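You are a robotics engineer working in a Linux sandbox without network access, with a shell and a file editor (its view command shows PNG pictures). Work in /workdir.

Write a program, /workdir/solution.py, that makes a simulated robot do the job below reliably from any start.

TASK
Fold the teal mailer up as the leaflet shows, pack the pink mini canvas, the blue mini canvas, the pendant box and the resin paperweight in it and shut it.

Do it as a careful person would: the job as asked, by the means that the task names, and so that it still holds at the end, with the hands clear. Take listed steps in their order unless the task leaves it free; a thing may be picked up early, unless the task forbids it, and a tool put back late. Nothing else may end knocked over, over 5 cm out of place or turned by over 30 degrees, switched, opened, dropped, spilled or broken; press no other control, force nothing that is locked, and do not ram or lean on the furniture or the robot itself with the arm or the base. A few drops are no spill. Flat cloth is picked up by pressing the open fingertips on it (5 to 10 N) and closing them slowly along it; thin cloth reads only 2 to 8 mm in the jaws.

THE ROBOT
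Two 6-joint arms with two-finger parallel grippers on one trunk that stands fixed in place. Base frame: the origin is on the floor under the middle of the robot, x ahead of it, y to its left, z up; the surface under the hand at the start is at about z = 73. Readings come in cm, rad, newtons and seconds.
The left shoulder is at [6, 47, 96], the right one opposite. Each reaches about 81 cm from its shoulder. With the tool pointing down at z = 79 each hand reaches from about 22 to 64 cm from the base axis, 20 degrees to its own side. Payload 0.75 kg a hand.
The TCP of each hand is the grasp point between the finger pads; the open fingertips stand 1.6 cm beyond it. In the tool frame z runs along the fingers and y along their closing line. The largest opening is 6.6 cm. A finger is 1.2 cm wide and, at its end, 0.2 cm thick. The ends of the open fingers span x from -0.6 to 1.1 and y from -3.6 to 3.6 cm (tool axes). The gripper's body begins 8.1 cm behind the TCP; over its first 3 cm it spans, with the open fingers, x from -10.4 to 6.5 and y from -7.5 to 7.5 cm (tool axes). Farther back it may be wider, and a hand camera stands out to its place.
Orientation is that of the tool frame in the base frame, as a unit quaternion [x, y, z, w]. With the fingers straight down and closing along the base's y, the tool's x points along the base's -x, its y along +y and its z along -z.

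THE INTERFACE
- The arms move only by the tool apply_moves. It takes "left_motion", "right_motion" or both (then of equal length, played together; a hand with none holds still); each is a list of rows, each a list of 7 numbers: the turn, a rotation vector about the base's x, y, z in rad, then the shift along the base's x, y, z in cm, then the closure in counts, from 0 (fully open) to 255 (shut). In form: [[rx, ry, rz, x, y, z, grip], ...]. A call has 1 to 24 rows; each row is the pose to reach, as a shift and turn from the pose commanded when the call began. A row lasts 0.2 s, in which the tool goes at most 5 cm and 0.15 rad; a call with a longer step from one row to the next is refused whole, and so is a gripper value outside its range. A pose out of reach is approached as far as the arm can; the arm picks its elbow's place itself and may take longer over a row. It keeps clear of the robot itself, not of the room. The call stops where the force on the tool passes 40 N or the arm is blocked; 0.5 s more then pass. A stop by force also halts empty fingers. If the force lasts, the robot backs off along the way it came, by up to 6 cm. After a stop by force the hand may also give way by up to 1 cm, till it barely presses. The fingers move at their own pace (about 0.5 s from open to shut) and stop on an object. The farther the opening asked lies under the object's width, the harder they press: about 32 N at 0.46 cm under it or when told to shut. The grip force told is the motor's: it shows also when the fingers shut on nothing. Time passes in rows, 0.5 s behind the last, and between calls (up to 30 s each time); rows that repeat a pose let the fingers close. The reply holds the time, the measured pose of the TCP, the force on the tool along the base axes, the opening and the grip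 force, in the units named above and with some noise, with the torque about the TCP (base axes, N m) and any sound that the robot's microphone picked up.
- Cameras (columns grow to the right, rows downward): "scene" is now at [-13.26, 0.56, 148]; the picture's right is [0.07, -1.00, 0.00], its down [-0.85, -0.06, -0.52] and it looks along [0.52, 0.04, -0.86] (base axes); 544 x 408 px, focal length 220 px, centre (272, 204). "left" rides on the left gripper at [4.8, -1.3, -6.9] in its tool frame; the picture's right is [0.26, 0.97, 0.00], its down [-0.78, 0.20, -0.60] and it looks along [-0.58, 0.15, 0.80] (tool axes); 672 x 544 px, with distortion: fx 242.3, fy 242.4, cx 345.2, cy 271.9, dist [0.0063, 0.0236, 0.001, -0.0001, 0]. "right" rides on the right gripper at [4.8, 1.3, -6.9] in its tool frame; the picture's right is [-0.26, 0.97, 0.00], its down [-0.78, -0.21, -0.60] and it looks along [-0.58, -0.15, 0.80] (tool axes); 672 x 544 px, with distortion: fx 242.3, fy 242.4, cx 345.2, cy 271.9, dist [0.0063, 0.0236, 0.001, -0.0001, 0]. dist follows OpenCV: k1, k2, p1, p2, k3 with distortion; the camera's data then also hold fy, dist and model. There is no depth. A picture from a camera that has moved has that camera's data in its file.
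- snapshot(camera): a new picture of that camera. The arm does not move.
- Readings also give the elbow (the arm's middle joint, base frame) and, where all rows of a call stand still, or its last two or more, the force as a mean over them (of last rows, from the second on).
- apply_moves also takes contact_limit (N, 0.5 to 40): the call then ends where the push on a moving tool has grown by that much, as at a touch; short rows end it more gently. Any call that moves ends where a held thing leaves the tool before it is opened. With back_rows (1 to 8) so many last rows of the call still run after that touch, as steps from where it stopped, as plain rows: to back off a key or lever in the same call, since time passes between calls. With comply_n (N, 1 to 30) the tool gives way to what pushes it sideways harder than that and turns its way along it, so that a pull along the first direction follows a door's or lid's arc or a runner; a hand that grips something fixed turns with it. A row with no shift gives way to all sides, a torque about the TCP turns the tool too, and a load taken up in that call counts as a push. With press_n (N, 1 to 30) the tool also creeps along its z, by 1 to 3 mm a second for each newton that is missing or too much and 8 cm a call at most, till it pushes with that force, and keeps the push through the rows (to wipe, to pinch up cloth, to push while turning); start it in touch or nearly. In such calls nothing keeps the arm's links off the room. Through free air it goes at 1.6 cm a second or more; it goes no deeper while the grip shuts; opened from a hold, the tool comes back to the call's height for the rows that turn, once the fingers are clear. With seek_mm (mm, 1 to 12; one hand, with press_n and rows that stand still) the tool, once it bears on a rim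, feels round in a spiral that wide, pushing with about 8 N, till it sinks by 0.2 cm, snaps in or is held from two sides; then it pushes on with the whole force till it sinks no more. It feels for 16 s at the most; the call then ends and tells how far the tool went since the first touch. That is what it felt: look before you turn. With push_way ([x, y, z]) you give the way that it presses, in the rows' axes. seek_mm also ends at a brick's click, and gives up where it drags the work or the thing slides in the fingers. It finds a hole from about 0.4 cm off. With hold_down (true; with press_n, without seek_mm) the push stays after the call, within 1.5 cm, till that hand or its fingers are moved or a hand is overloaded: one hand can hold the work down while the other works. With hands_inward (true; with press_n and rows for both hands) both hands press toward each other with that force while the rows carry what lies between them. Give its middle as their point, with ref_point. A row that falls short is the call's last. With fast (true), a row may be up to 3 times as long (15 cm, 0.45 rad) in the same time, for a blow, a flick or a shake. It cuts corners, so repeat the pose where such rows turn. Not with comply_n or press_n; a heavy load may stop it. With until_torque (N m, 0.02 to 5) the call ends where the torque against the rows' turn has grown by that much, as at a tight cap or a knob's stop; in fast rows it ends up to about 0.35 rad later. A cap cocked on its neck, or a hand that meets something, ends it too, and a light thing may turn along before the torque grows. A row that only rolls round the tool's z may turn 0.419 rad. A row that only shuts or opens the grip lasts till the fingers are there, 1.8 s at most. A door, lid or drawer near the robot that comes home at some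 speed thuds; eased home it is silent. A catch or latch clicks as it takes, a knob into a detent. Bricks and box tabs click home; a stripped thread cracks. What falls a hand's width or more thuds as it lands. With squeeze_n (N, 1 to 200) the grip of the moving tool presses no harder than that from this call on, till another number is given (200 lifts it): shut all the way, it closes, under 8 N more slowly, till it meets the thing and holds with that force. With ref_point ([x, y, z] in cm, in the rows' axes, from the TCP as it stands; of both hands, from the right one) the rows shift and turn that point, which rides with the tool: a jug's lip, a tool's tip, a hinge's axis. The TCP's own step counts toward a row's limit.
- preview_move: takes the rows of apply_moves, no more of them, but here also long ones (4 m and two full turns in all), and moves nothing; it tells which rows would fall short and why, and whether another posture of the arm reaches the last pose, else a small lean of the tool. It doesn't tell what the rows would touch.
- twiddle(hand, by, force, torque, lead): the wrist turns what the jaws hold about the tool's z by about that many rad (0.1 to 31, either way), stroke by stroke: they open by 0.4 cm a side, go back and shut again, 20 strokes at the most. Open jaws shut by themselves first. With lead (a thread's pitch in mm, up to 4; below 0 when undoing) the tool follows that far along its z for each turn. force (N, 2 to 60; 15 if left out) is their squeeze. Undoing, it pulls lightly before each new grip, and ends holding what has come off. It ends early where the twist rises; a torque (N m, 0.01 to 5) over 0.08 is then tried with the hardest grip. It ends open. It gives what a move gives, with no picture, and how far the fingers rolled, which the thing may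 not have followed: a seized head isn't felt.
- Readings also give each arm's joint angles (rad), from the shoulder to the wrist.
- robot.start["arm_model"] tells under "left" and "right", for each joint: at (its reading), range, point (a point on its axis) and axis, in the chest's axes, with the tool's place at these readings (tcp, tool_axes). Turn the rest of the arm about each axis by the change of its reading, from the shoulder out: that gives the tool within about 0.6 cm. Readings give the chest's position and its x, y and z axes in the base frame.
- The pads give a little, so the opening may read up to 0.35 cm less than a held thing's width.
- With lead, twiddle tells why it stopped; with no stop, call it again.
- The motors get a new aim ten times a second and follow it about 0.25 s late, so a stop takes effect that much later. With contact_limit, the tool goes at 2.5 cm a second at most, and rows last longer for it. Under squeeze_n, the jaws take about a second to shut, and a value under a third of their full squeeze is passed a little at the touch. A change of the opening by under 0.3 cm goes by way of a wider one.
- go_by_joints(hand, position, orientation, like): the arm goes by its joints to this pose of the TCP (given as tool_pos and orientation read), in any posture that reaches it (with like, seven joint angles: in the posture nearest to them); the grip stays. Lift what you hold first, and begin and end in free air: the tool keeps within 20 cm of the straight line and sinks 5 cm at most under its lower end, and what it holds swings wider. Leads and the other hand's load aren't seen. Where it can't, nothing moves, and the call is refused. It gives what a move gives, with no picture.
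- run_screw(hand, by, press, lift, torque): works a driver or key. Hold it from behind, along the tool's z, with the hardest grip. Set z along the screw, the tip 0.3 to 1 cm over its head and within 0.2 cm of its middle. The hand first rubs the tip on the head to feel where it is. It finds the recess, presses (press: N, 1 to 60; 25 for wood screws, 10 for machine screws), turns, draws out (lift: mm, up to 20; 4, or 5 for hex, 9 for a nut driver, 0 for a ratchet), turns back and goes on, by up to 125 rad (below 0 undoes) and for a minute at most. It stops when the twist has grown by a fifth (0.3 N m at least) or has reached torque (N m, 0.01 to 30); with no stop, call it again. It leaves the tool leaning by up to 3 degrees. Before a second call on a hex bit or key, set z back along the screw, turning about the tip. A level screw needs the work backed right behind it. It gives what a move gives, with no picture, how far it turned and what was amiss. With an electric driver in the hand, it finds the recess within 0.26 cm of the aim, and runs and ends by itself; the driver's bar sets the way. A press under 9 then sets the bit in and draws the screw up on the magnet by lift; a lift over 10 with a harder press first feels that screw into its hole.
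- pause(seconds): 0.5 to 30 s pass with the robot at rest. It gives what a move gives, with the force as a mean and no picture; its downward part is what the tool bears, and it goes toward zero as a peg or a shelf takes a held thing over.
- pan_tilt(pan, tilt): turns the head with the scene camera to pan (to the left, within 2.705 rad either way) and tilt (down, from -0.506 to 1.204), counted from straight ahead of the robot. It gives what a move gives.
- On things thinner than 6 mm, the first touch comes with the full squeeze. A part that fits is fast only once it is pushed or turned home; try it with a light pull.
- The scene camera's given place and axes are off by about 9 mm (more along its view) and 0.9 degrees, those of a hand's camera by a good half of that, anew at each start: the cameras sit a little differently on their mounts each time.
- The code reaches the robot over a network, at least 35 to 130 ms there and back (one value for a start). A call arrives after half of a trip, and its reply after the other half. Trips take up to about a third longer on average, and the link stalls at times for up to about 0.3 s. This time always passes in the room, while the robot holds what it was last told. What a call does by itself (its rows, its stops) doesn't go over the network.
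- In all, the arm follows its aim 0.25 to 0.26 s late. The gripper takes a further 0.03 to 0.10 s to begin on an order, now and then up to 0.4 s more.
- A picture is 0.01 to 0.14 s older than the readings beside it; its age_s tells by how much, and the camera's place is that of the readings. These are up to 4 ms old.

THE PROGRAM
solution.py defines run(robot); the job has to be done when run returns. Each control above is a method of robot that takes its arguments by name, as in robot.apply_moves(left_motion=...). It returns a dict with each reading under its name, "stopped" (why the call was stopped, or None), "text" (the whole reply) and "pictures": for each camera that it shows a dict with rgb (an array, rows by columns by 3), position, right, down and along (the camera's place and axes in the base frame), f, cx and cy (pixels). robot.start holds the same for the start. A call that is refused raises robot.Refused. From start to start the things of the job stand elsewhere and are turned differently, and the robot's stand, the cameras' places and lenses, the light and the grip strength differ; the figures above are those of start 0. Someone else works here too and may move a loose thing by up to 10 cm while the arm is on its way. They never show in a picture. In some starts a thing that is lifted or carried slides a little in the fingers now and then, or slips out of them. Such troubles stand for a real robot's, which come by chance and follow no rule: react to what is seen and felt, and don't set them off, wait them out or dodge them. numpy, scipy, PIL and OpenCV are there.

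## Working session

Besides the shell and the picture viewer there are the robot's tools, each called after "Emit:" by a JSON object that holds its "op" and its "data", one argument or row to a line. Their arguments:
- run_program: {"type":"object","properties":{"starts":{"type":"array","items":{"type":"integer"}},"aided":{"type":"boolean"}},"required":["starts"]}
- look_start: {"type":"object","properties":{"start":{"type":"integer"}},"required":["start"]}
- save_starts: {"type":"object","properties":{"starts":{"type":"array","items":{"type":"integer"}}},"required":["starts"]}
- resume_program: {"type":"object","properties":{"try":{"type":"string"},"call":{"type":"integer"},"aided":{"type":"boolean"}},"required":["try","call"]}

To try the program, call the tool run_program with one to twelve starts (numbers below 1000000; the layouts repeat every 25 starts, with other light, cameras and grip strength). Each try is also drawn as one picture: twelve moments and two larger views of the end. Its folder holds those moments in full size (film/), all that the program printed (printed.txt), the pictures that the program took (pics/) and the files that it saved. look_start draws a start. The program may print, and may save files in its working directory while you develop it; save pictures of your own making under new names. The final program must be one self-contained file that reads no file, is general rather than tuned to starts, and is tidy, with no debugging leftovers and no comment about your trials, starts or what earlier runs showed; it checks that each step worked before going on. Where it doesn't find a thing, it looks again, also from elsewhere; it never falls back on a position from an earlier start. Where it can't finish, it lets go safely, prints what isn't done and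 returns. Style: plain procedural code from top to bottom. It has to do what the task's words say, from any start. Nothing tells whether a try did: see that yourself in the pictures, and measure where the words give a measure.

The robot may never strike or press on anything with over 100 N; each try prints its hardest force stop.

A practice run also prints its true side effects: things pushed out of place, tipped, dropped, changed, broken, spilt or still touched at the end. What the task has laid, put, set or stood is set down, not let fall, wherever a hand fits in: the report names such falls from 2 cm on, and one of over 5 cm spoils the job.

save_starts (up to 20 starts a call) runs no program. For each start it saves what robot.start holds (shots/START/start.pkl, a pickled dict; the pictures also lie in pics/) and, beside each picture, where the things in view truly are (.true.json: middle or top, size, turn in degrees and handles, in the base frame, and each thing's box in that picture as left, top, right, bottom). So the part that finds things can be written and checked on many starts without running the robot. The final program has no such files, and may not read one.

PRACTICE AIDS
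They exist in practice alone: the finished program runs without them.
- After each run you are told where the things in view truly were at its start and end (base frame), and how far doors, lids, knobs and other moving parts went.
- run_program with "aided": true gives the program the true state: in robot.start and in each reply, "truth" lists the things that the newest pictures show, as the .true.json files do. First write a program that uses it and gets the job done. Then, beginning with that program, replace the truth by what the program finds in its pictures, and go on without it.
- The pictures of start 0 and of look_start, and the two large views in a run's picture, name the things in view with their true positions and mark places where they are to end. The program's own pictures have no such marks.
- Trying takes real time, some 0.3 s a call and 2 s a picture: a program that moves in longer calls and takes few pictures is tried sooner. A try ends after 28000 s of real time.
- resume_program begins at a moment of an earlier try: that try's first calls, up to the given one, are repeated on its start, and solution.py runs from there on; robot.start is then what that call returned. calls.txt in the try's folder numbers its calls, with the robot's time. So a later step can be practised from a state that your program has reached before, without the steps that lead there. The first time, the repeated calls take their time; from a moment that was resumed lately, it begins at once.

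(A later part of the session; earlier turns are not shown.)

```bash
cd /workdir/dev; cat p_look.py p_ops.py
```

```text
# ---------------------------------------------------------------- getting about
PARK = {'left': pose(frame(-UP, [0, 1, 0]), [31, 62, 104]), 'right': pose(frame(-UP, [0, 1, 0]), [30, -45, 103])}
# Points on the outside of a hand, in the tool frame: its fingers, their rail, the camera, the box behind and the wrist.
HAND = np.array([(x, y, z) for xs, ys, z in (((0.4,), (-3.5, 0, 3.5), 1.7), ((0,), (-5.5, 0, 5.5), -3), ((-2, 2), (-7.5, -2.5, 2.5, 7.5), -8),
                                             ((6.5,), (-2, 2), -7), ((-6.5, -11), (-2, 2), -9), ((-2.5, 2.5), (-2.5, 2.5), -16), ((-2.5, 2.5), (-2.5, 2.5), -22))
                 for x in xs for y in ys])


def sine(degrees):
    return np.sin(np.radians(degrees))


def cosine(degrees):
    return np.cos(np.radians(degrees))


def wrap(degrees):
    return (degrees + 180) % 360 - 180


def plan_posture(hand, poses):
    """How ill a way through these poses suits the arm at best, and the posture in which to begin it."""
    chain, way = S['chain'][hand], [as_read(hand, T) for T in poses]
    return min(((follow(chain, q, way), q) for q in postures_for(chain, way[0])), key=lambda plan: plan[0])


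def strain(hand, poses):
    return plan_posture(hand, poses)[0]


def raised(T, height):
    return shifted(T, UP * max(0, height - T[2, 3]))


def swing(hand, q):
    """Goes through free air to a posture, joint by joint."""
    T = forward(S['chain'][hand], q)[0]
    try:
        note(S['robot'].go_by_joints(hand=hand, position=T[:3, 3].tolist(), orientation=Rot.from_matrix(T[:3, :3]).as_quat().tolist(),
                                     like=np.insert(q, 2, 0).tolist()))
    except S['robot'].Refused:
        return False
    S['lead'][hand] = np.zeros(6)
    rebase(hand)
    return True


def passing_height(T):
    """How high the tool must be, at this place and so turned, for the hand to pass over the mailer."""
    if 'mailer' not in S:
        return TABLE
    card = surface(S['angles']) @ S['mailer'][:3, :3].T + S['mailer'][:3, 3]
    hand = HAND @ T[:3, :3].T
    near = np.linalg.norm(card[:, None, :2] - T[:2, 3] - hand[:, :2], axis=2) < 4
    return np.where(near, card[:, 2:] + 3.5 - hand[:, 2], TABLE).max()


def travel(hand, goal, height=TABLE + 9, grip=None, then=()):
    """Goes up, across by the joints and down to the goal, in the posture that suits the poses to follow.
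    Keeps above the mailer and above the given height. Tells whether the hand got there."""
    chain = S['chain'][hand]
    up, over = (raised(T, max(height, passing_height(T))) for T in (aim_of(hand), goal))
    end = plan_posture(hand, [over, goal, *then])[1]
    start = inverse(chain, as_read(hand, up), S['aim'][hand])[0]
    if start[4] * end[4] > 0 and min(abs(start[4]), abs(end[4])) > 0.15:
        count = int(np.abs(end - start).max() / 0.11) + 1
        way = [forward(chain, start + (end - start) * i / count)[0] for i in range(count + 1)]
        way = [pose(T[:3, :3] @ S['twist'][hand], T[:3, 3] + S['shift'][hand]) for T in way]
        need = [max(height - 1, passing_height(T)) for T in way]
        way = [raised(T, max(need[max(i - 1, 0):i + 2])) for i, T in enumerate(way)]
        if play({hand: [(way[0], None)] + [(T, grip) for T in way[1:] + [goal]]}, step=4.5, turn=0.14):
            return True
        if S['now']['stopped']:
            return False
    height = max(height + 3, TABLE + 9 + surface(S['angles'])[:, 2].max())
    move(hand, raised(aim_of(hand), height), step=4.5)
    swing(hand, inverse(chain, as_read(hand, raised(over, height)), end)[0])
    return np.abs(joints(hand) - end).max() < 0.8 and move(hand, goal, grip=grip, step=4.5)


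def park(hand):
    if np.linalg.norm(true_pose(hand)[:3, 3] - PARK[hand][:3, 3]) > 4:
        travel(hand, PARK[hand], TABLE + 12)


# ---------------------------------------------------------------- keeping track of the mailer
def look(hand, loose=None, wide=1, astray=0.25):
    """Takes a picture with a hand's camera and corrects the mailer's pose, its loose creases and the hand's own pose.
    wide scales the doubt about the mailer's pose, astray is that about the hand's place. Tells whether the mailer was recognised."""
    pic, read, before = snapshot(hand), read_pose(hand), S['mailer']
    unsure = 1.3 + min(1.2, 0.5 * np.abs(joints(hand) - S['looked'][hand]).max()) if hand in S['looked'] else 3.5

    def slack(wide, astray):
        return np.r_[0.05 * wide, 1.2 * wide, 1.2 * wide, [np.radians(unsure + astray)] * 3, astray, astray, 0.15 + astray / 3]

    def poses(w):
        return before @ nudge([0, 0, *w[:3], 0]), pose(read[:3, :3] @ S['usual'][hand] @ cv2.Rodrigues(w[3:6])[0], read[:3, 3] + w[6:])

    def view(w):
        M, T = poses(w)
        return np.linalg.inv(M) @ T @ S['mount'][hand]

    w, angles, matched, total = fit_hand_view(pic, view, slack(wide, astray), S['angles'], loose or {}, max(wide, 2 * astray))
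    if matched < max(25, 0.7 * total):
        other = seek_in_view(pic, view, slack(wide, 1.6 * astray) if astray > 1 else slack(3.5, astray), S['angles'], loose or {})
        if other[2] > 1.2 * matched + 10 and other[2] / other[3] > matched / max(total, 1) + 0.12:
            w, angles, matched, total = other
    S['fit'] = pic, view(w), angles, matched, total, w
    if matched < max(18, 0.4 * total) or np.abs(w / slack(wide, astray))[3:].max() > 4:
        return False
    S['angles'], (S['mailer'], T) = angles, poses(w)
    S['twist'][hand], S['shift'][hand] = read[:3, :3].T @ T[:3, :3], w[6:]
    S['usual'][hand] = S['usual'][hand] @ cv2.Rodrigues(w[3:6] * (0.3 if hand in S['looked'] else 1))[0]
    S['looked'][hand] = joints(hand)
    return True


def overview():
    """A pose from which the left hand's camera sees the mailer."""
    x, y = S['mailer'][:2, 3]
    height = 27 if S['angles'].get('back', 0) > 20 and S['angles'].get('lid', 0) < 60 else 17
    return pose(frame(-UP, [0, 1, 0]), [np.clip(x - 5, 30, 48), max(y, 5), TABLE + height])


def find_mailer(loose=None):
    """Finds the mailer afresh: roughly with the head's camera, then with the left hand's."""
    for pan, tilt in ((0.45, 0.95), (0.1, 1.0), (0.75, 0.9)):
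        park('left')
        note(S['robot'].pan_tilt(pan=pan, tilt=tilt))
        T = mailer_in_scene(snapshot('scene'), S['angles'])
        if T is None:
            continue
        S['mailer'] = T
        travel('left', overview(), TABLE + 17)
        if look('left', loose, 3):
            error = wrap(yaw_of(T) - yaw_of(S['mailer']))
            if abs(error) < 8:
                turn = true_pose('left')[:3, :3]
                S['twist']['left'] = S['usual']['left'] = S['twist']['left'] @ turn.T @ turn_about(UP, error) @ turn
                look('left', loose)
            return True
    return False


def see_mailer(loose=None, wide=2):
    """Looks for the mailer from where the left hand is, then from above, then afresh."""
    return look('left', loose, wide) or (travel('left', overview(), TABLE + 17) and look('left', loose, wide)) or find_mailer(loose)


def apart(T, U):
    """How far two poses lie from each other, in cm; five degrees count as one."""
    return np.linalg.norm(gap(T, U) * [12, 12, 12, 1, 1, 1])


def come_to(way_of, loose, grip=0):
    """Brings the left hand to the first pose of a way, and looks at the mailer from there.
    way_of gives the way, which is worked out anew if the mailer is not where it was thought to be."""
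    sought = False
    for _ in range(4):
        way = way_of()
        if strain('left', way) > 3.5:
            return False
        there = travel('left', way[0], grip=grip, then=way[1:])
        if there and (look('left', loose, 0.8) or sought):
            if apart(way_of()[0], way[0]) < 4:
                return True
        else:
            sought = find_mailer(loose)
    return False


def pinch(hand, T):
    """Shuts the fingers at a pose. Tells whether they then hold card."""
    settle(hand, T)
    move(hand, *[T] * 4, grip=255, squeeze_n=200, touching=True)
    return has_card(hand)


def has_card(hand):
    return 0.08 < S['now'][hand + '_grip_width'] < 0.7


def unpinch(hand, opening=4.0):
    move(hand, *[aim_of(hand)] * 2, grip=counts(opening), squeeze_n=200, touching=True)
    rebase(hand)


# ---------------------------------------------------------------- sliding the flat blank
HUB = (38.5, 39.0)


def pressing(force):
    return {'press_n': force, 'push_way': [0, 0, -1], 'touching': True}


def press_down(hand, T, force, **options):
    """Sets the fingertips down at a pose and presses."""
    move(hand, shifted(T, UP * 1.2))
    settle(hand, shifted(T, UP * 1.2), 0.15)
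    move(hand, shifted(T, UP * 0.1), step=1)
    return move(hand, *[aim_of(hand)] * 5, **pressing(force), **options)


def lift_off(hand, by=5, grip=None, **options):
    move(hand, shifted(aim_of(hand), UP * 1.2), touching=True, grip=grip, **options)
    rebase(hand)
    move(hand, shifted(aim_of(hand), UP * by))


def middle_of(M):
    """The point about which the flat blank turns in the least room, and its yaw."""
    return np.array([*(M @ [0, 5, 0, 1])[:2], yaw_of(M)])


def ride(stops):
    """Mailer poses, a small step apart, through stops of its middle and yaw."""
    way = []
    for a, b in zip(stops, stops[1:]):
        a, b = np.array(a), np.array(b)
        count = int(max(np.linalg.norm(b[:2] - a[:2]) / 2.5, abs(b[2] - a[2]) / 6)) + 1
        way += [flat_pose(*(a + (b - a) * i / count)) @ pose(np.eye(3), [0, -5, 0]) for i in range(1, count + 1)]
    return way


def drag(spots, shift, turn):
    """Presses the open fingertips on one of these spots of the flat blank and drags it. The fingers slip, so they go farther than it should."""
    def stroke(spot, s):
        start = middle_of(S['mailer'])
        way = [S['mailer']] + ride([start, start + [*(1.15 * shift), turn]])
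        turns = [turn_about(UP, turn * f) @ frame(-UP, [0, s, 0]) for f in np.linspace(-0.3, 0.7, len(way))]
        return [M @ pose(R, [*spot, CARD] - R @ tip_of()) for M, R in zip(way, turns)]

    def cost(choice):
        way = stroke(*choice)
        return strain('left', way[::3] + way[-1:]) + max(0, 33 - min(T[0, 3] for T in way)) + 0.02 * np.linalg.norm(choice[0])

    choice = min([(spot, s) for spot in spots for s in (1, -1)], key=cost)
    before = S['mailer']
    travel('left', shifted(stroke(*choice)[0], UP * 7), grip=0)
    if not see_mailer() or apart(before, S['mailer']) > 3 or true_pose('left')[2, 3] > TABLE + 12:
        return
    way = stroke(*choice)
    press_down('left', way[0], 7)
    sunk = aim_of('left')[2, 3] - way[0][2, 3]
    move('left', *[shifted(T, UP * sunk) for T in way[1:]], step=2.6, turn=0.14, led=False, **pressing(7))
    lift_off('left')
    find_mailer()


def bring_blank():
    """Drags the flat blank to where it can be turned, and turns it till its front crease points roughly along the arm."""
    for _ in range(12):
        x, y, yaw = middle_of(S['mailer'])
        shift = np.array(HUB) - (x, y)
        turn = min((wrap(goal - yaw) for goal in (-22, 183)), key=abs)
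        if np.linalg.norm(shift) > (4 if abs(turn) > 22 else 6):
            drag([(0, 0), (0, 8), (0, 16), (7, 0), (-7, 0), (14, 0), (-14, 0), (0, -7)], shift, 0)
        elif abs(turn) > 22:
            drag([(12.2 * a, 5.9 * b) for a in (1, -1) for b in (1, -1)], shift, np.clip(turn, -60, 60))
        else:
            return True
    return False


# ---------------------------------------------------------------- bending flaps
# A hinge is a point on a crease and the way the flat flap points from it, in the mailer frame.
FRONT = (np.array([-2.4, -5.9, 0]), np.array([0, -1.0, 0]))
NOTCH = (np.array([0, -5.9, 0]), FRONT[1])
EAR = (np.array([9.5, 8.3, 0]), np.array([1.0, 0, 0]))


def angle_of(name):
    return S['angles'].get(name, 0.0)


def outward(side):
    return np.array([1.0 if side == 'R' else -1.0, 0, 0])


def stepwise(stops, size=8):
    """Points between the stops, a small step apart."""
    stops = np.array(stops, float)
    return [a + (b - a) * f for a, b in zip(stops, stops[1:]) for f in np.linspace(0, 1, int(np.abs(b - a).max() / size) + 2)[1:]]


def rolled(out, s, roll):
    """The tool's turn with the fingers across a crease, leaning inward by roll; the finger s is the outer one."""
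    return frame(-UP * cosine(roll) + out * sine(roll), s * (out * cosine(roll) + UP * sine(roll)))


def on_flap(hinge, s, angle, radius=2.9):
    """The tool's pose with the fingers along a flap that stands at this angle, and their tips this far from the crease."""
    crease, out = hinge
    return at(crease + UP * CARD / 2 + radius * (out * cosine(angle) + UP * sine(angle)), rolled(out, s, angle - 90), tip_of())


def better_way_round(way_of):
    """Which of the left hand's two ways round suits a way; way_of gives the poses for each."""
    return min((1, -1), key=lambda s: strain('left', way_of(s)))


def lift_edge(hinge, name, depth):
    """Raises a flat flap: one fingertip presses behind its crease, the other catches its edge, and the hand rolls over.
    Tells whether a finger then fits under it."""
    crease, out = hinge
    spot = crease - out * min(6.35 - depth, 1.45)
    s = better_way_round(lambda s: [at(spot + UP * 4, rolled(out, s, r), tip_of(-s)) for r in (0, 42, -50)])

    def over(height, roll=-2.6):
        return at(spot + UP * height, rolled(out, s, roll), tip_of(-s))

    if not come_to(lambda: [over(4), over(0, 42)], {name: 8}):
        return False
    if angle_of(name) > 15:
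        return True
    held = 0
    if press_down('left', over(0.2), 13, led=False):
        move('left', aim_of('left'), aim_of('left'), grip=counts(depth - 0.7), squeeze_n=11, led=False, **pressing(13))
        tip = tip_of(-s, S['now']['left_grip_width'])
        pivot = (np.linalg.inv(S['mailer']) @ aim_of('left') @ [*tip, 1])[:3]
        for roll in (2, 4.5, 7, 10, 14, 19, 26, 34, 42):
            pivot[2] = (np.linalg.inv(S['mailer']) @ aim_of('left') @ [*tip, 1])[2]
            move('left', at(pivot - out * 0.06 * (roll + 2.6), rolled(out, s, roll), tip), turn=0.06, led=False, **pressing(13))
            if S['now']['left_grip_force'] < 3:
                break
            held = roll
    S['angles'][name] = max(angle_of(name), 0.68 * held - 7)
    lift_off('left', 4, grip=0, squeeze_n=200)
    move('left', over(7, 0))
    return see_mailer({name: 14}) and held >= 26 and angle_of(name) > 11


def take_flap(hinge, name, s, then=list):
    """Pinches a raised flap; then gives the poses that are to follow. Tells whether the hand holds it."""
    crease, out = hinge
    angle = max(angle_of(name), 52)

    def scoop(reach, height, roll=-58, opening=6.6):
        return at(crease + out * reach + UP * height, rolled(out, s, roll), tip_of(s, opening))

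    if angle_of(name) < 42:
        if not come_to(lambda: [scoop(8, 3), scoop(2.6, 0.5), on_flap(hinge, s, 90), *then()], {name: 6}):
            return False
        move('left', scoop(6.5, 0.5))
        settle('left', scoop(6.5, 0.5))
        move('left', scoop(2.6, 0.5), step=1.5)
        play({'left': [(scoop(2.6 - 0.3 * f, 0.5 + 2 * f, -58 + 13 * f, 6.6 * (1 - f)), int(255 * f)) for f in np.linspace(0.1, 1, 8)]},
             touching=True, squeeze_n=200)
        angle = 45
        move('left', *[on_flap(hinge, s, angle)] * 3, grip=255, touching=True)
    else:
        if not come_to(lambda: [on_flap(hinge, s, angle, 8.5), on_flap(hinge, s, angle), *then()], {}, counts(4.5)):
            return False
        move('left', on_flap(hinge, s, angle, 7), on_flap(hinge, s, angle))
        pinch('left', on_flap(hinge, s, angle))
    if has_card('left'):
        S['angles'][name] = angle
        return True
    unpinch('left', 6.6)
    move('left', on_flap(hinge, s, max(angle, 52), 9))
    see_mailer({name: 30})
    return False


def bend(hinge, name, s, to):
    """Turns the held flap about its crease. Tells whether the hand still has it."""
    way = [on_flap(hinge, s, a) for a, in stepwise([[angle_of(name)], [to]])]
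    S['angles'][name] = to
    return move('left', *way, touching=True, turn=0.09) and has_card('left')


def leave_flap(hinge, name, s, rest):
    """Eases the held flap back to where it will rest, and lets go."""
    bend(hinge, name, s, rest)
    unpinch('left', 4.5)
    move('left', on_flap(hinge, s, rest, 9))


# ---------------------------------------------------------------- carrying the mailer by its front wall
def carry_way(goal, by):
    """The mailer's poses on its way to a goal, turning by so many degrees. It swings out to turn, away from the things on the table."""
    if angle_of('back') < 40:
        a, b = middle_of(S['mailer']), middle_of(goal)
        b[2] = a[2] + by
        return ride([a, *([(*HUB, a[2]), (*HUB, b[2])] if abs(by) > 40 else []), b])
    start = np.array([*S['mailer'][:2, 3], yaw_of(S['mailer'])])
    end = np.array([*goal[:2, 3], start[2] + by])
    count = int(max(np.linalg.norm((end - start)[:2]) / 2.5, abs(by) / 6)) + 1
    swing_out = np.array([0, max(0, 31 - (start[1] + end[1]) / 2) * min(1, abs(by) / 90), 0])
    return [flat_pose(*(start + (end - start) * f + swing_out * sine(180 * f))) for f in np.linspace(0, 1, count + 1)[1:]]


def carried(s, goal, by):
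    """The hand's poses that slide the mailer to a goal, turning it by about so many degrees."""
    grasp = np.linalg.inv(S['mailer']) @ on_flap(FRONT, s, max(angle_of('front'), 80))
    return [M @ grasp for M in carry_way(goal, by + wrap(yaw_of(goal) - yaw_of(S['mailer']) - by))]


def slide(s, goal, by):
    """Slides the mailer by the held front wall."""
    grasp = np.linalg.inv(S['mailer']) @ on_flap(FRONT, s, max(angle_of('front'), 80))
    move('left', *carried(s, goal, by), touching=True)
    S['mailer'] = level(true_pose('left') @ np.linalg.inv(grasp))
    S['angles']['front'] = max(angle_of('front'), 80)


def leave_front(s):
    """Lets go of the front wall. While the side walls do not hold it yet, it is first stood upright."""
    if angle_of('outerR') < 80:
        bend(FRONT, 'front', s, 94)
    leave_flap(FRONT, 'front', s, 87)
    S['angles']['front'] = 84 if angle_of('outerR') < 80 else 87


def carry(goal):
    """Slides the mailer toward a goal: all the way, or half of it if the arm cannot turn it so far in one go."""
    def cost(choice):
        way = carried(*choice)
        return strain('left', [on_flap(FRONT, choice[0], 84, 8.5)] + way[::3] + way[-1:]) + abs(choice[2]) / 400

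    by = wrap(yaw_of(goal) - yaw_of(S['mailer']))
    turns = [by] + [by - 360 * np.sign(by)] * int(abs(by) > 150)
    choice = min([(s, goal, turn) for s in (1, -1) for turn in turns], key=cost)
    if cost(choice) > 1.8 and abs(by) > 60:
        choice = min([(s, flat_pose(42, 36, yaw_of(S['mailer']) + turn / 2), turn / 2) for s in (1, -1) for turn in turns], key=cost)
    if take_flap(FRONT, 'front', choice[0], lambda: carried(*choice)[::3]):
        slide(*choice)
        leave_front(choice[0])
        see_mailer()


def station(x, y, yaw, near=3):
    """Brings the mailer to a place. Tells whether it then stands there."""
    for tries in range(5):
        if apart(S['mailer'], flat_pose(x, y, yaw)) < near + 0.5 * tries:
            return True
        carry(flat_pose(x, y, yaw))
    return False


# ---------------------------------------------------------------- the front and back walls and their ears
BACK_STATION = (49, 46, 84)


def fold_front():
    """Lifts the front wall's edge, bends the wall far over till the crease has set, and slides the blank on by it."""
    for _ in range(12):
        if angle_of('front') > 11 or (bring_blank() and lift_edge(NOTCH, 'front', 4.9)):
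            break
    else:
        return False
    goal = flat_pose(*BACK_STATION)
    by = wrap(yaw_of(goal) - yaw_of(S['mailer']))

    def onward(s):
        return [on_flap(FRONT, s, a) for a in (147, 84)] + carried(s, goal, by)[::3]

    s = better_way_round(lambda s: [on_flap(FRONT, s, a) for a in (32, 90)] + onward(s))
    if not take_flap(FRONT, 'front', s, lambda: onward(s)[:2]):
        return False
    bend(FRONT, 'front', s, 147)
    wait(24)
    held = bend(FRONT, 'front', s, 84)
    if held:
        slide(s, goal, by)
    leave_front(s)
    return see_mailer({'front': 6 if held else 60}) and held and angle_of('front') > 70


def wall_of(ear):
    return 'front' if ear[0] == 'f' else 'back'


def on_ear(ear, s, slant, wall, angle, back=0.0):
    """The tool's pose on an ear, for these angles of its wall and itself. The fingers come over its top edge, or slanted from its tip."""
    sx, sy = outward(ear[-1])[0], 1 if ear[0] == 'b' else -1
    turns, shifts = fold({wall_of(ear): wall, ear: angle})
    k, out = NAMES.index(ear), np.array([sx * sine(slant), sy * cosine(slant), 0])
    return at(turns[k] @ (np.array([sx * 11.7, sy * 8.9, 0]) + back * out) + shifts[k], turns[k] @ frame(-out, s * UP), tip_of())


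def work_ear(ear, stops, slants):
    """Pinches an ear and takes it through these angles of its wall and itself, waiting where a crease is to set.
    Tells whether both then stand."""
    wall = wall_of(ear)

    def now():
        return angle_of(wall), angle_of(ear)

    def way(s, slant):
        return [on_ear(ear, s, slant, *now(), 7)] + [on_ear(ear, s, slant, *a) for a in [now()] + stops]

    s, slant = min([(s, slant) for s in (1, -1) for slant in slants], key=lambda c: strain('left', way(*c)))
    if not come_to(lambda: way(s, slant), {ear: 6, wall: 5, 'lid': 2}, counts(4.5)):
        return False
    move('left', on_ear(ear, s, slant, *now(), 4.5), on_ear(ear, s, slant, *now()))
    held = pinch('left', on_ear(ear, s, slant, *now()))
    for stop in stops:
        if held:
            move('left', *[shifted(on_ear(ear, s, slant, *a), UP * 0.3) for a in stepwise([now(), stop])], touching=True, turn=0.09)
            S['angles'].update({wall: stop[0], ear: stop[1]})
            held = has_card('left')
        if held and max(stop) > 120:
            wait(24 if stop[0] > 120 else 10)
    unpinch('left', 5.5)
    move('left', on_ear(ear, s, slant, *now(), 1.5), shifted(on_ear(ear, s, slant - 15 * (slant > 30), *now(), 3), 3.5 * UP))
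    if held:
        S['angles'].update({wall: 76, ear: 74})
    return see_mailer({ear: 14, wall: 6, 'lid': 2} if held else {ear: 42, wall: 42}) and held and min(now()) > 52


def fold_back():
    """Raises the back wall by its right ear, and folds that ear in."""
    if angle_of('back') < 40 and angle_of('bearR') < 42:
        for _ in range(10):
            if station(*BACK_STATION, 3.5) and (angle_of('bearR') > 11 or lift_edge(EAR, 'bearR', 5.4)):
                break
        else:
            return False
        s = better_way_round(lambda s: [on_flap(EAR, s, a) for a in (32, 90, 115)])
        if not take_flap(EAR, 'bearR', s):
            return False
        bend(EAR, 'bearR', s, 110)
        leave_flap(EAR, 'bearR', s, 55)
        see_mailer({'bearR': 14})
    stops = [(45, 25)] * (angle_of('back') < 40) + [(90, 0), (143, -18), (62, 0), (62, 142), (82, 86)]
    return station(*BACK_STATION, 5) and work_ear('bearR', stops, [50])


def fold_ear(ear):
    if ear == 'bearL':
        return station(45, 43, 92) and work_ear(ear, [(62, 0), (62, 142), (82, 86)], [50])
    return station(40, 43, 88, 4) and work_ear(ear, [(62, 0), (62, 142), (86, 86)], [0, 20, 40])
```

```bash
cd /workdir/dev; cat p_side.py p_shut.py
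```

```text
# ---------------------------------------------------------------- the side walls
SIDE_STATIONS = {'R': (41, 28, 90), 'L': (41.5, 28.5, -132)}


def tipped(side, slope):
    """The mailer's pose when it is tipped up on a side wall's crease."""
    out = outward(side)
    turn = turn_about(np.cross(UP, out), slope)
    return S['mailer'] @ pose(turn, out * 9.82 - turn @ out * 9.82)


def crease_sides():
    """Tips the mailer up on each side wall in turn, so that both then stand off the table."""
    goal, onward = flat_pose(40, 40, 90), flat_pose(*SIDE_STATIONS['R'])
    if not station(40, 40, 90, 9):
        return False
    s = better_way_round(lambda s: [on_flap(FRONT, s, 80, 8.5)] + carried(s, goal, 0))
    if not take_flap(FRONT, 'front', s):
        return False
    slide(s, goal, 0)
    grasp = np.linalg.inv(S['mailer']) @ on_flap(FRONT, s, angle_of('front'))
    for side in 'RL':
        if has_card('left') and angle_of('outer' + side) < 14:
            move('left', *[tipped(side, a) @ grasp for a in np.linspace(0, 68, 13)[1:]], touching=True, turn=0.09)
            wait(20)
            move('left', *[tipped(side, a) @ grasp for a in np.linspace(68, 0, 12)[1:]], touching=True, turn=0.09)
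            S['angles']['outer' + side] = 30
    if has_card('left'):
        slide(s, onward, 0)
    leave_front(s)
    return see_mailer({'front': 3, 'outerR': 18, 'outerL': 18}) and min(angle_of('outerR'), angle_of('outerL')) > 12


def on_wing(side, gap=0.0):
    turns, shifts = fold(S['angles'])
    k, out = NAMES.index('lid'), outward(side)
    away = out * cosine(24) + np.array([0, sine(24), 0])
    return at(turns[k] @ (np.array([8.9 * out[0], 18.5, 0]) + gap * away) + shifts[k], turns[k] @ frame(-away, -out[0] * UP), tip_of())


def hold_lid(side):
    """Pinches the lid with the right hand, across a wing's crease. Tells whether the hand holds it."""
    if not travel('right', on_wing(side, 9), TABLE + 14, grip=0, then=[on_wing(side)]):
        return False
    settle('right', on_wing(side, 9))
    if not look('right', {'back': 1, 'lid': 1}, 0.1, 1.5):
        return False
    move('right', on_wing(side, 7), on_wing(side))
    S['held'] = np.linalg.inv(S['mailer']) @ on_wing(side), angle_of('back'), S['mailer']
    return pinch('right', on_wing(side))


def lean_lid(to):
    """Turns the held lid about the back wall's crease."""
    grasp, start, M = S['held']
    turn = turn_about([1, 0, 0], to - start)
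    crease = np.array([0, 5.9, CARD / 2])
    S['angles']['back'] = min(to, 86)
    move('right', shifted(M @ pose(turn, crease - turn @ crease) @ grasp, -0.8 * UP), touching=True, turn=0.06)


def leave_lid():
    unpinch('right', 6.6)
    T = aim_of('right')
    move('right', shifted(T, -9 * T[:3, 2]), shifted(T, -14 * T[:3, 2] + 5 * UP))


def pitched(out, lean, pitch):
    """The tool's turn across a side wall, with its camera toward the lid and its wrist pitched toward the front."""
    return rolled(out, int(out[0]), lean) @ turn_about([0, 1, 0], pitch)


def corner(finger=0, opening=6.6):
    return np.array([-0.2, finger * opening / 2, 1.64])


def by_side(side, x, y, z, lean, pitch=28, opening=0.0):
    """The tool's pose and grip that put the inner fingertip at a point beside a side wall."""
    out = outward(side)
    return at(out * x + [0, y, z], pitched(out, lean, pitch), corner(-int(out[0]), opening)), counts(opening)


def astride(side, z, pitch):
    return at(outward(side) * 9.55 + [0, 4.2, z], pitched(outward(side), 0, pitch), corner())


def roll_side(side):
    """Pushes a side flap upright with the shut fingers, then opens them astride the wall and rolls its inner half down over the ears."""
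    start = angle_of('outer' + side)

    def under(a):
        return by_side(side, 9.3 + 12.2 * cosine(a), 2.5 + a / 50, max(12.2 * sine(a) - 2.4, 1.0), -25 - a / 10, 10 + a / 5)

    def round_top(d):
        return by_side(side, 9.82 + 2.3 * cosine(d) + 0.25 * sine(d), 4, 5.96 + 2.3 * sine(d) - 0.25 * cosine(d), -32)

    def across(t, lean):
        r = np.interp(t, (30, 65), (3.6, 5.2))
        x, z = 9.14 - r * cosine(t) - 0.2 * sine(t), 5.96 - r * sine(t) + 0.2 * cosine(t)
        return by_side(side, x, 4, z, lean, opening=(9.9 - x) / cosine(lean) if lean < 0 else (9.9 - x) * cosine(lean) + (5.96 - z) * sine(lean))

    soft = {'touching': True, 'squeeze_n': 14, 'step': 0.5, 'turn': 0.06}
    play({'left': [by_side(side, 22.8, 2.5, 8, -27, 10), by_side(side, 22.8, 2.5, max(12.2 * sine(start) - 3.8, 1.0), -27, 10)]})
    play({'left': [under(a) for a in np.linspace(start - 3, 65, 6)]}, step=2, touching=True)
    play({'left': [round_top(d) for d in (90, 110, 130, 150, 165)]}, step=1.2, touching=True)
    play({'left': [by_side(side, x, 4, z, lean, opening=w) for x, z, lean, w in ((7, 7.4, -20, 3), (5.8, 7.5, -20, 5.2), (5.8, 7.5, -28, 5.2))]},
         step=0.7, turn=0.08, touching=True)
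    play({'left': [across(*a) for a in ((-20, -28), (-20, -28), (-10, -20), (0, -12), (10, -4), (20, 4), (32, 9), (44, 9))]}, **soft)
    play({'left': [across(*a) for a in ((52, 6), (60, 3), (66, 0), (66, 0))]}, **soft)
    move('left', astride(side, 0.9, 28), touching=True, step=0.5, turn=0.05)
    move('left', *[aim_of('left')] * 5, grip=255, squeeze_n=200, touching=True)


def press_home(side):
    """Presses the doubled wall down with the fingers' rail while they squeeze it and let go again, so that its tabs find their slots."""
    def lower(*stops):
        move('left', *[astride(side, z, pitch) for z, pitch in stops for _ in range(2)], touching=True, step=0.5, turn=0.05)

    move('left', *[aim_of('left')] * 3, grip=255, squeeze_n=4, touching=True)
    lower((2.2, 40), (1.7, 45), (1.0, 47))
    move('left', *[aim_of('left')] * 5, grip=255, squeeze_n=22, touching=True)
    move('left', *[aim_of('left')] * 4, grip=counts(2.2), squeeze_n=200, touching=True)
    lower((0.6, 47))
    lower((2.5, 40))


def close_side(side):
    """Folds a side wall over the ears while the right hand holds the lid. Tells whether its tabs clicked home."""
    outer, other = 'outer' + side, 'R' if side == 'L' else 'L'

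    def way():
        return [by_side(side, 22.5, 2.5, 11, -27, 10)[0], by_side(side, 12, 4, 8, -32)[0], astride(side, 1, 47)]

    if not (station(*SIDE_STATIONS[side], 2) and come_to(way, {outer: 12, 'back': 2 if angle_of('outer' + other) > 80 else 6}, 255)):
        return False
    clicks = S['clicks']
    if hold_lid(other):
        lean_lid(85)
        look('left', {outer: 4, 'back': 2, 'lid': 2}, 0.8)
        roll_side(side)
        if angle_of('outer' + other) < 80:
            lean_lid(94)
        for _ in range(3):
            if not 0.5 < S['now']['left_grip_width'] < 1.4:
                break
            press_home(side)
            if S['clicks'] >= clicks + 2:
                break
            move('left', astride(side, 1.6, 28), touching=True, step=0.5, turn=0.05)
            move('left', *[aim_of('left')] * 5, grip=255, squeeze_n=200, touching=True)
        unpinch('left', 3.0)
        leave_lid()
        move('left', astride(side, 3.5, 25), astride(side, 9, 25))
        S['angles'].update({'fear' + side: 90, 'bear' + side: 90})
    else:
        leave_lid()
    if S['clicks'] > clicks:
        S['angles'].update({outer: 90, 'top' + side: 82, 'inner' + side: 98, 'back': 85, 'front': 87})
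        return see_mailer({'lid': 3})
    see_mailer({outer: 60, 'top' + side: 42, 'inner' + side: 60, 'back': 6})
    return False


# ---------------------------------------------------------------- the wings, the tuck flap and the lid
def on_rim(height, back=0.0, dive=19):
    """The right tool's pose with its shut fingers over the top of the right wall, reaching straight out from the shoulder."""
    point = (S['mailer'] @ [9.5, -3, 6.3 + height, 1])[:3]
    out = unit((point - S['shift']['right'] - S['chain']['right']['points'][0]) * (1, 1, 0))
    turn = frame(out * cosine(dive) - UP * sine(dive), np.cross(UP, out)) @ S['twist']['right']
    return pose(turn, point - back * out - turn @ [1.2, 0, -0.2])


def pin_down():
    """Holds the mailer down by its right wall with the right hand. Tells whether the hand bears on it."""
    if not (travel('right', on_rim(9, 14, 55), TABLE + 14, grip=255) and move('right', on_rim(4, 6))):
        return False
    look('right', None, 0.1, 1.5)
    move('right', on_rim(2))
    settle('right', on_rim(2))
    for depth in (0.8, 1.5, 2.2):
        move('right', on_rim(-depth), step=1, touching=True)
        if true_pose('right')[2, 3] - aim_of('right')[2, 3] > 0.8:
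            return True
    return False


def unpin():
    move('right', on_rim(2), touching=True)
    rebase('right')
    move('right', on_rim(4, 6), on_rim(9, 14, 55))


def on_card(name, spot, slant, s, angle, back=0.0):
    """The tool's pose with its tips at a spot of a panel that is folded by this angle. The fingers come from the blank's lid end, slanted toward its x."""
    turns, shifts = fold({**S['angles'], name: angle})
    k, out = NAMES.index(name), np.array([sine(slant), cosine(slant), 0])
    return at(turns[k] @ (np.array([*spot, 0]) + back * out) + shifts[k], turns[k] @ frame(-out, s * UP), tip_of())


def crease_flap(name, spot, slants, peak, rest, seconds):
    """Pinches a flap of the lid, bends it to the peak, holds it there and eases it back. Tells whether it was held all the way."""
    def way(s, slant):
        start = angle_of(name)
        return [on_card(name, spot, slant, s, start, 6)] + [on_card(name, spot, slant, s, a) for a in np.linspace(start, peak, 5)]

    def bent(start, end):
        return [on_card(name, spot, slant, s, a) for a, in stepwise([[start], [end]])]

    s, slant = min([(s, slant) for s in (1, -1) for slant in slants], key=lambda c: strain('left', way(*c)))
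    if not come_to(lambda: way(s, slant), {name: 6, 'lid': 4}):
        return False
    start = angle_of(name)
    move('left', on_card(name, spot, slant, s, start, 4), on_card(name, spot, slant, s, start), grip=counts(4.5))
    held = pinch('left', on_card(name, spot, slant, s, start))
    if held:
        move('left', *bent(start, peak), touching=True, turn=0.09)
        held = has_card('left') and apart(true_pose('left'), on_card(name, spot, slant, s, peak)) < 4
        wait(seconds)
        move('left', *bent(peak, rest), touching=True, turn=0.09)
        S['angles'][name] = rest
    unpinch('left')
    move('left', on_card(name, spot, slant, s, angle_of(name), 7))
    return held


def fold_wing(side):
    """Bends a wing of the lid inward while the other hand holds the mailer."""
    name, sign = 'wing' + side, outward(side)[0]
    if not station(*((41, 27, 92) if side == 'R' else (43, 25, -88)), 2):
        return False
    done = (hold_lid('L') if side == 'R' else pin_down()) and crease_flap(name, (11.4 * sign, 18.6), [60 * sign], 147, 88, 24)
    if side == 'R':
        leave_lid()
    else:
        unpin()
    park('right')
    return see_mailer({name: 12 if done else 48, 'lid': 4}, 1.2) and done and angle_of(name) > 68


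def fold_tuck():
    done = station(43, 33, -28) and crease_flap('tuck', (0, 25.7), [0, 15, -15], 112, 56, 0.5)
    return see_mailer({'tuck': 24, 'lid': 6}) and done and angle_of('tuck') > 30


def on_lid(back, lid, point, turn, tip):
    """The tool's pose that puts a tip at a point, both point and turn being given as on the flat blank and riding with the lid."""
    turns, shifts = fold({'back': back, 'lid': lid})
    k = NAMES.index('lid')
    return at(turns[k] @ point + shifts[k], turns[k] @ turn, tip)


def cupping(s, back, lid, tuck, lean):
    """The pose and grip that put one fingertip on the lid's back and the other on the tuck flap's, the hand leaning toward the lid's back."""
    tip = np.array([0, 23.15 + 3.5 * cosine(tuck) + 0.14 * sine(tuck), 3.5 * sine(tuck) - 0.14 * cosine(tuck)])
    along, closing = np.array([0, -cosine(lean), sine(lean)]), np.array([0, sine(lean), cosine(lean)])
    opening = np.clip((tip[2] + 0.14) / closing[2] + np.interp(tuck, (70, 100), (1.2, 0)), 0, 6.6)
    return on_lid(back, lid, tip, frame(along, s * closing), tip_of(s, opening)), counts(opening)


def shut_lid():
    """Holds the tuck flap bent in with one finger while the other brings the lid down, then presses the lid home."""
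    def stops():
        back, lid, tuck = angle_of('back'), angle_of('lid'), angle_of('tuck')
        return [(back, lid, tuck - 10, 25), (back, lid, 80, 30), (back, lid + 8, 108, 38), (90, max(lid + 12, 24), 109, 42), (90, 66, 109, 42), (90, 71, 106, 42)]

    def poised(s, back):
        T = cupping(s, *stops()[0])[0]
        return shifted(T, -back * T[:3, 2])

    def on_top(lid, lean, opening):
        turn = frame([0, -cosine(lean), sine(lean)], s * np.array([0, sine(lean), cosine(lean)]))
        return on_lid(90, lid, np.array([0, 19.1, -0.14]), turn, tip_of(-s, opening)), counts(opening)

    if not station(43, 34, -26, 4):
        return False
    s = better_way_round(lambda s: [cupping(s, *stop)[0] for stop in stops()])
    if not come_to(lambda: [poised(s, 5)] + [cupping(s, *stop)[0] for stop in stops()], {'tuck': 6, 'lid': 4}):
        return False
    move('left', poised(s, 1.5), grip=cupping(s, *stops()[0])[1])
    look('left', {'tuck': 4, 'lid': 3}, 0.8)
    settle('left', poised(s, 0.3), 0.15)
    gently = {'touching': True, 'step': 1.2, 'turn': 0.07}
    if play({'left': [cupping(s, *stop) for stop in stops()[:1] + stepwise(stops(), 5)]}, **gently):
        if play({'left': [on_top(*stop) for stop in stepwise([(71, 42, 4.8), (75, 56, 4.8), (78, 70, 5.6), (81, 80, 6.6), (96, 88, 6.6)], 4)]}, **gently):
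            wait(15)
    lift_off('left', 8, grip=0)
    S['angles'].update(back=90, lid=90, tuck=90)
    travel('left', at([0, -14, 13], frame([0, 1, -0.9], [s, 0, 0]), tip_of()), TABLE + 22)
    if look('left', {'lid': 4}) and angle_of('lid') > 82:
        return True
    S['angles'].update(lid=35, tuck=60)
    find_mailer({'lid': 30, 'tuck': 18})
    return False
```

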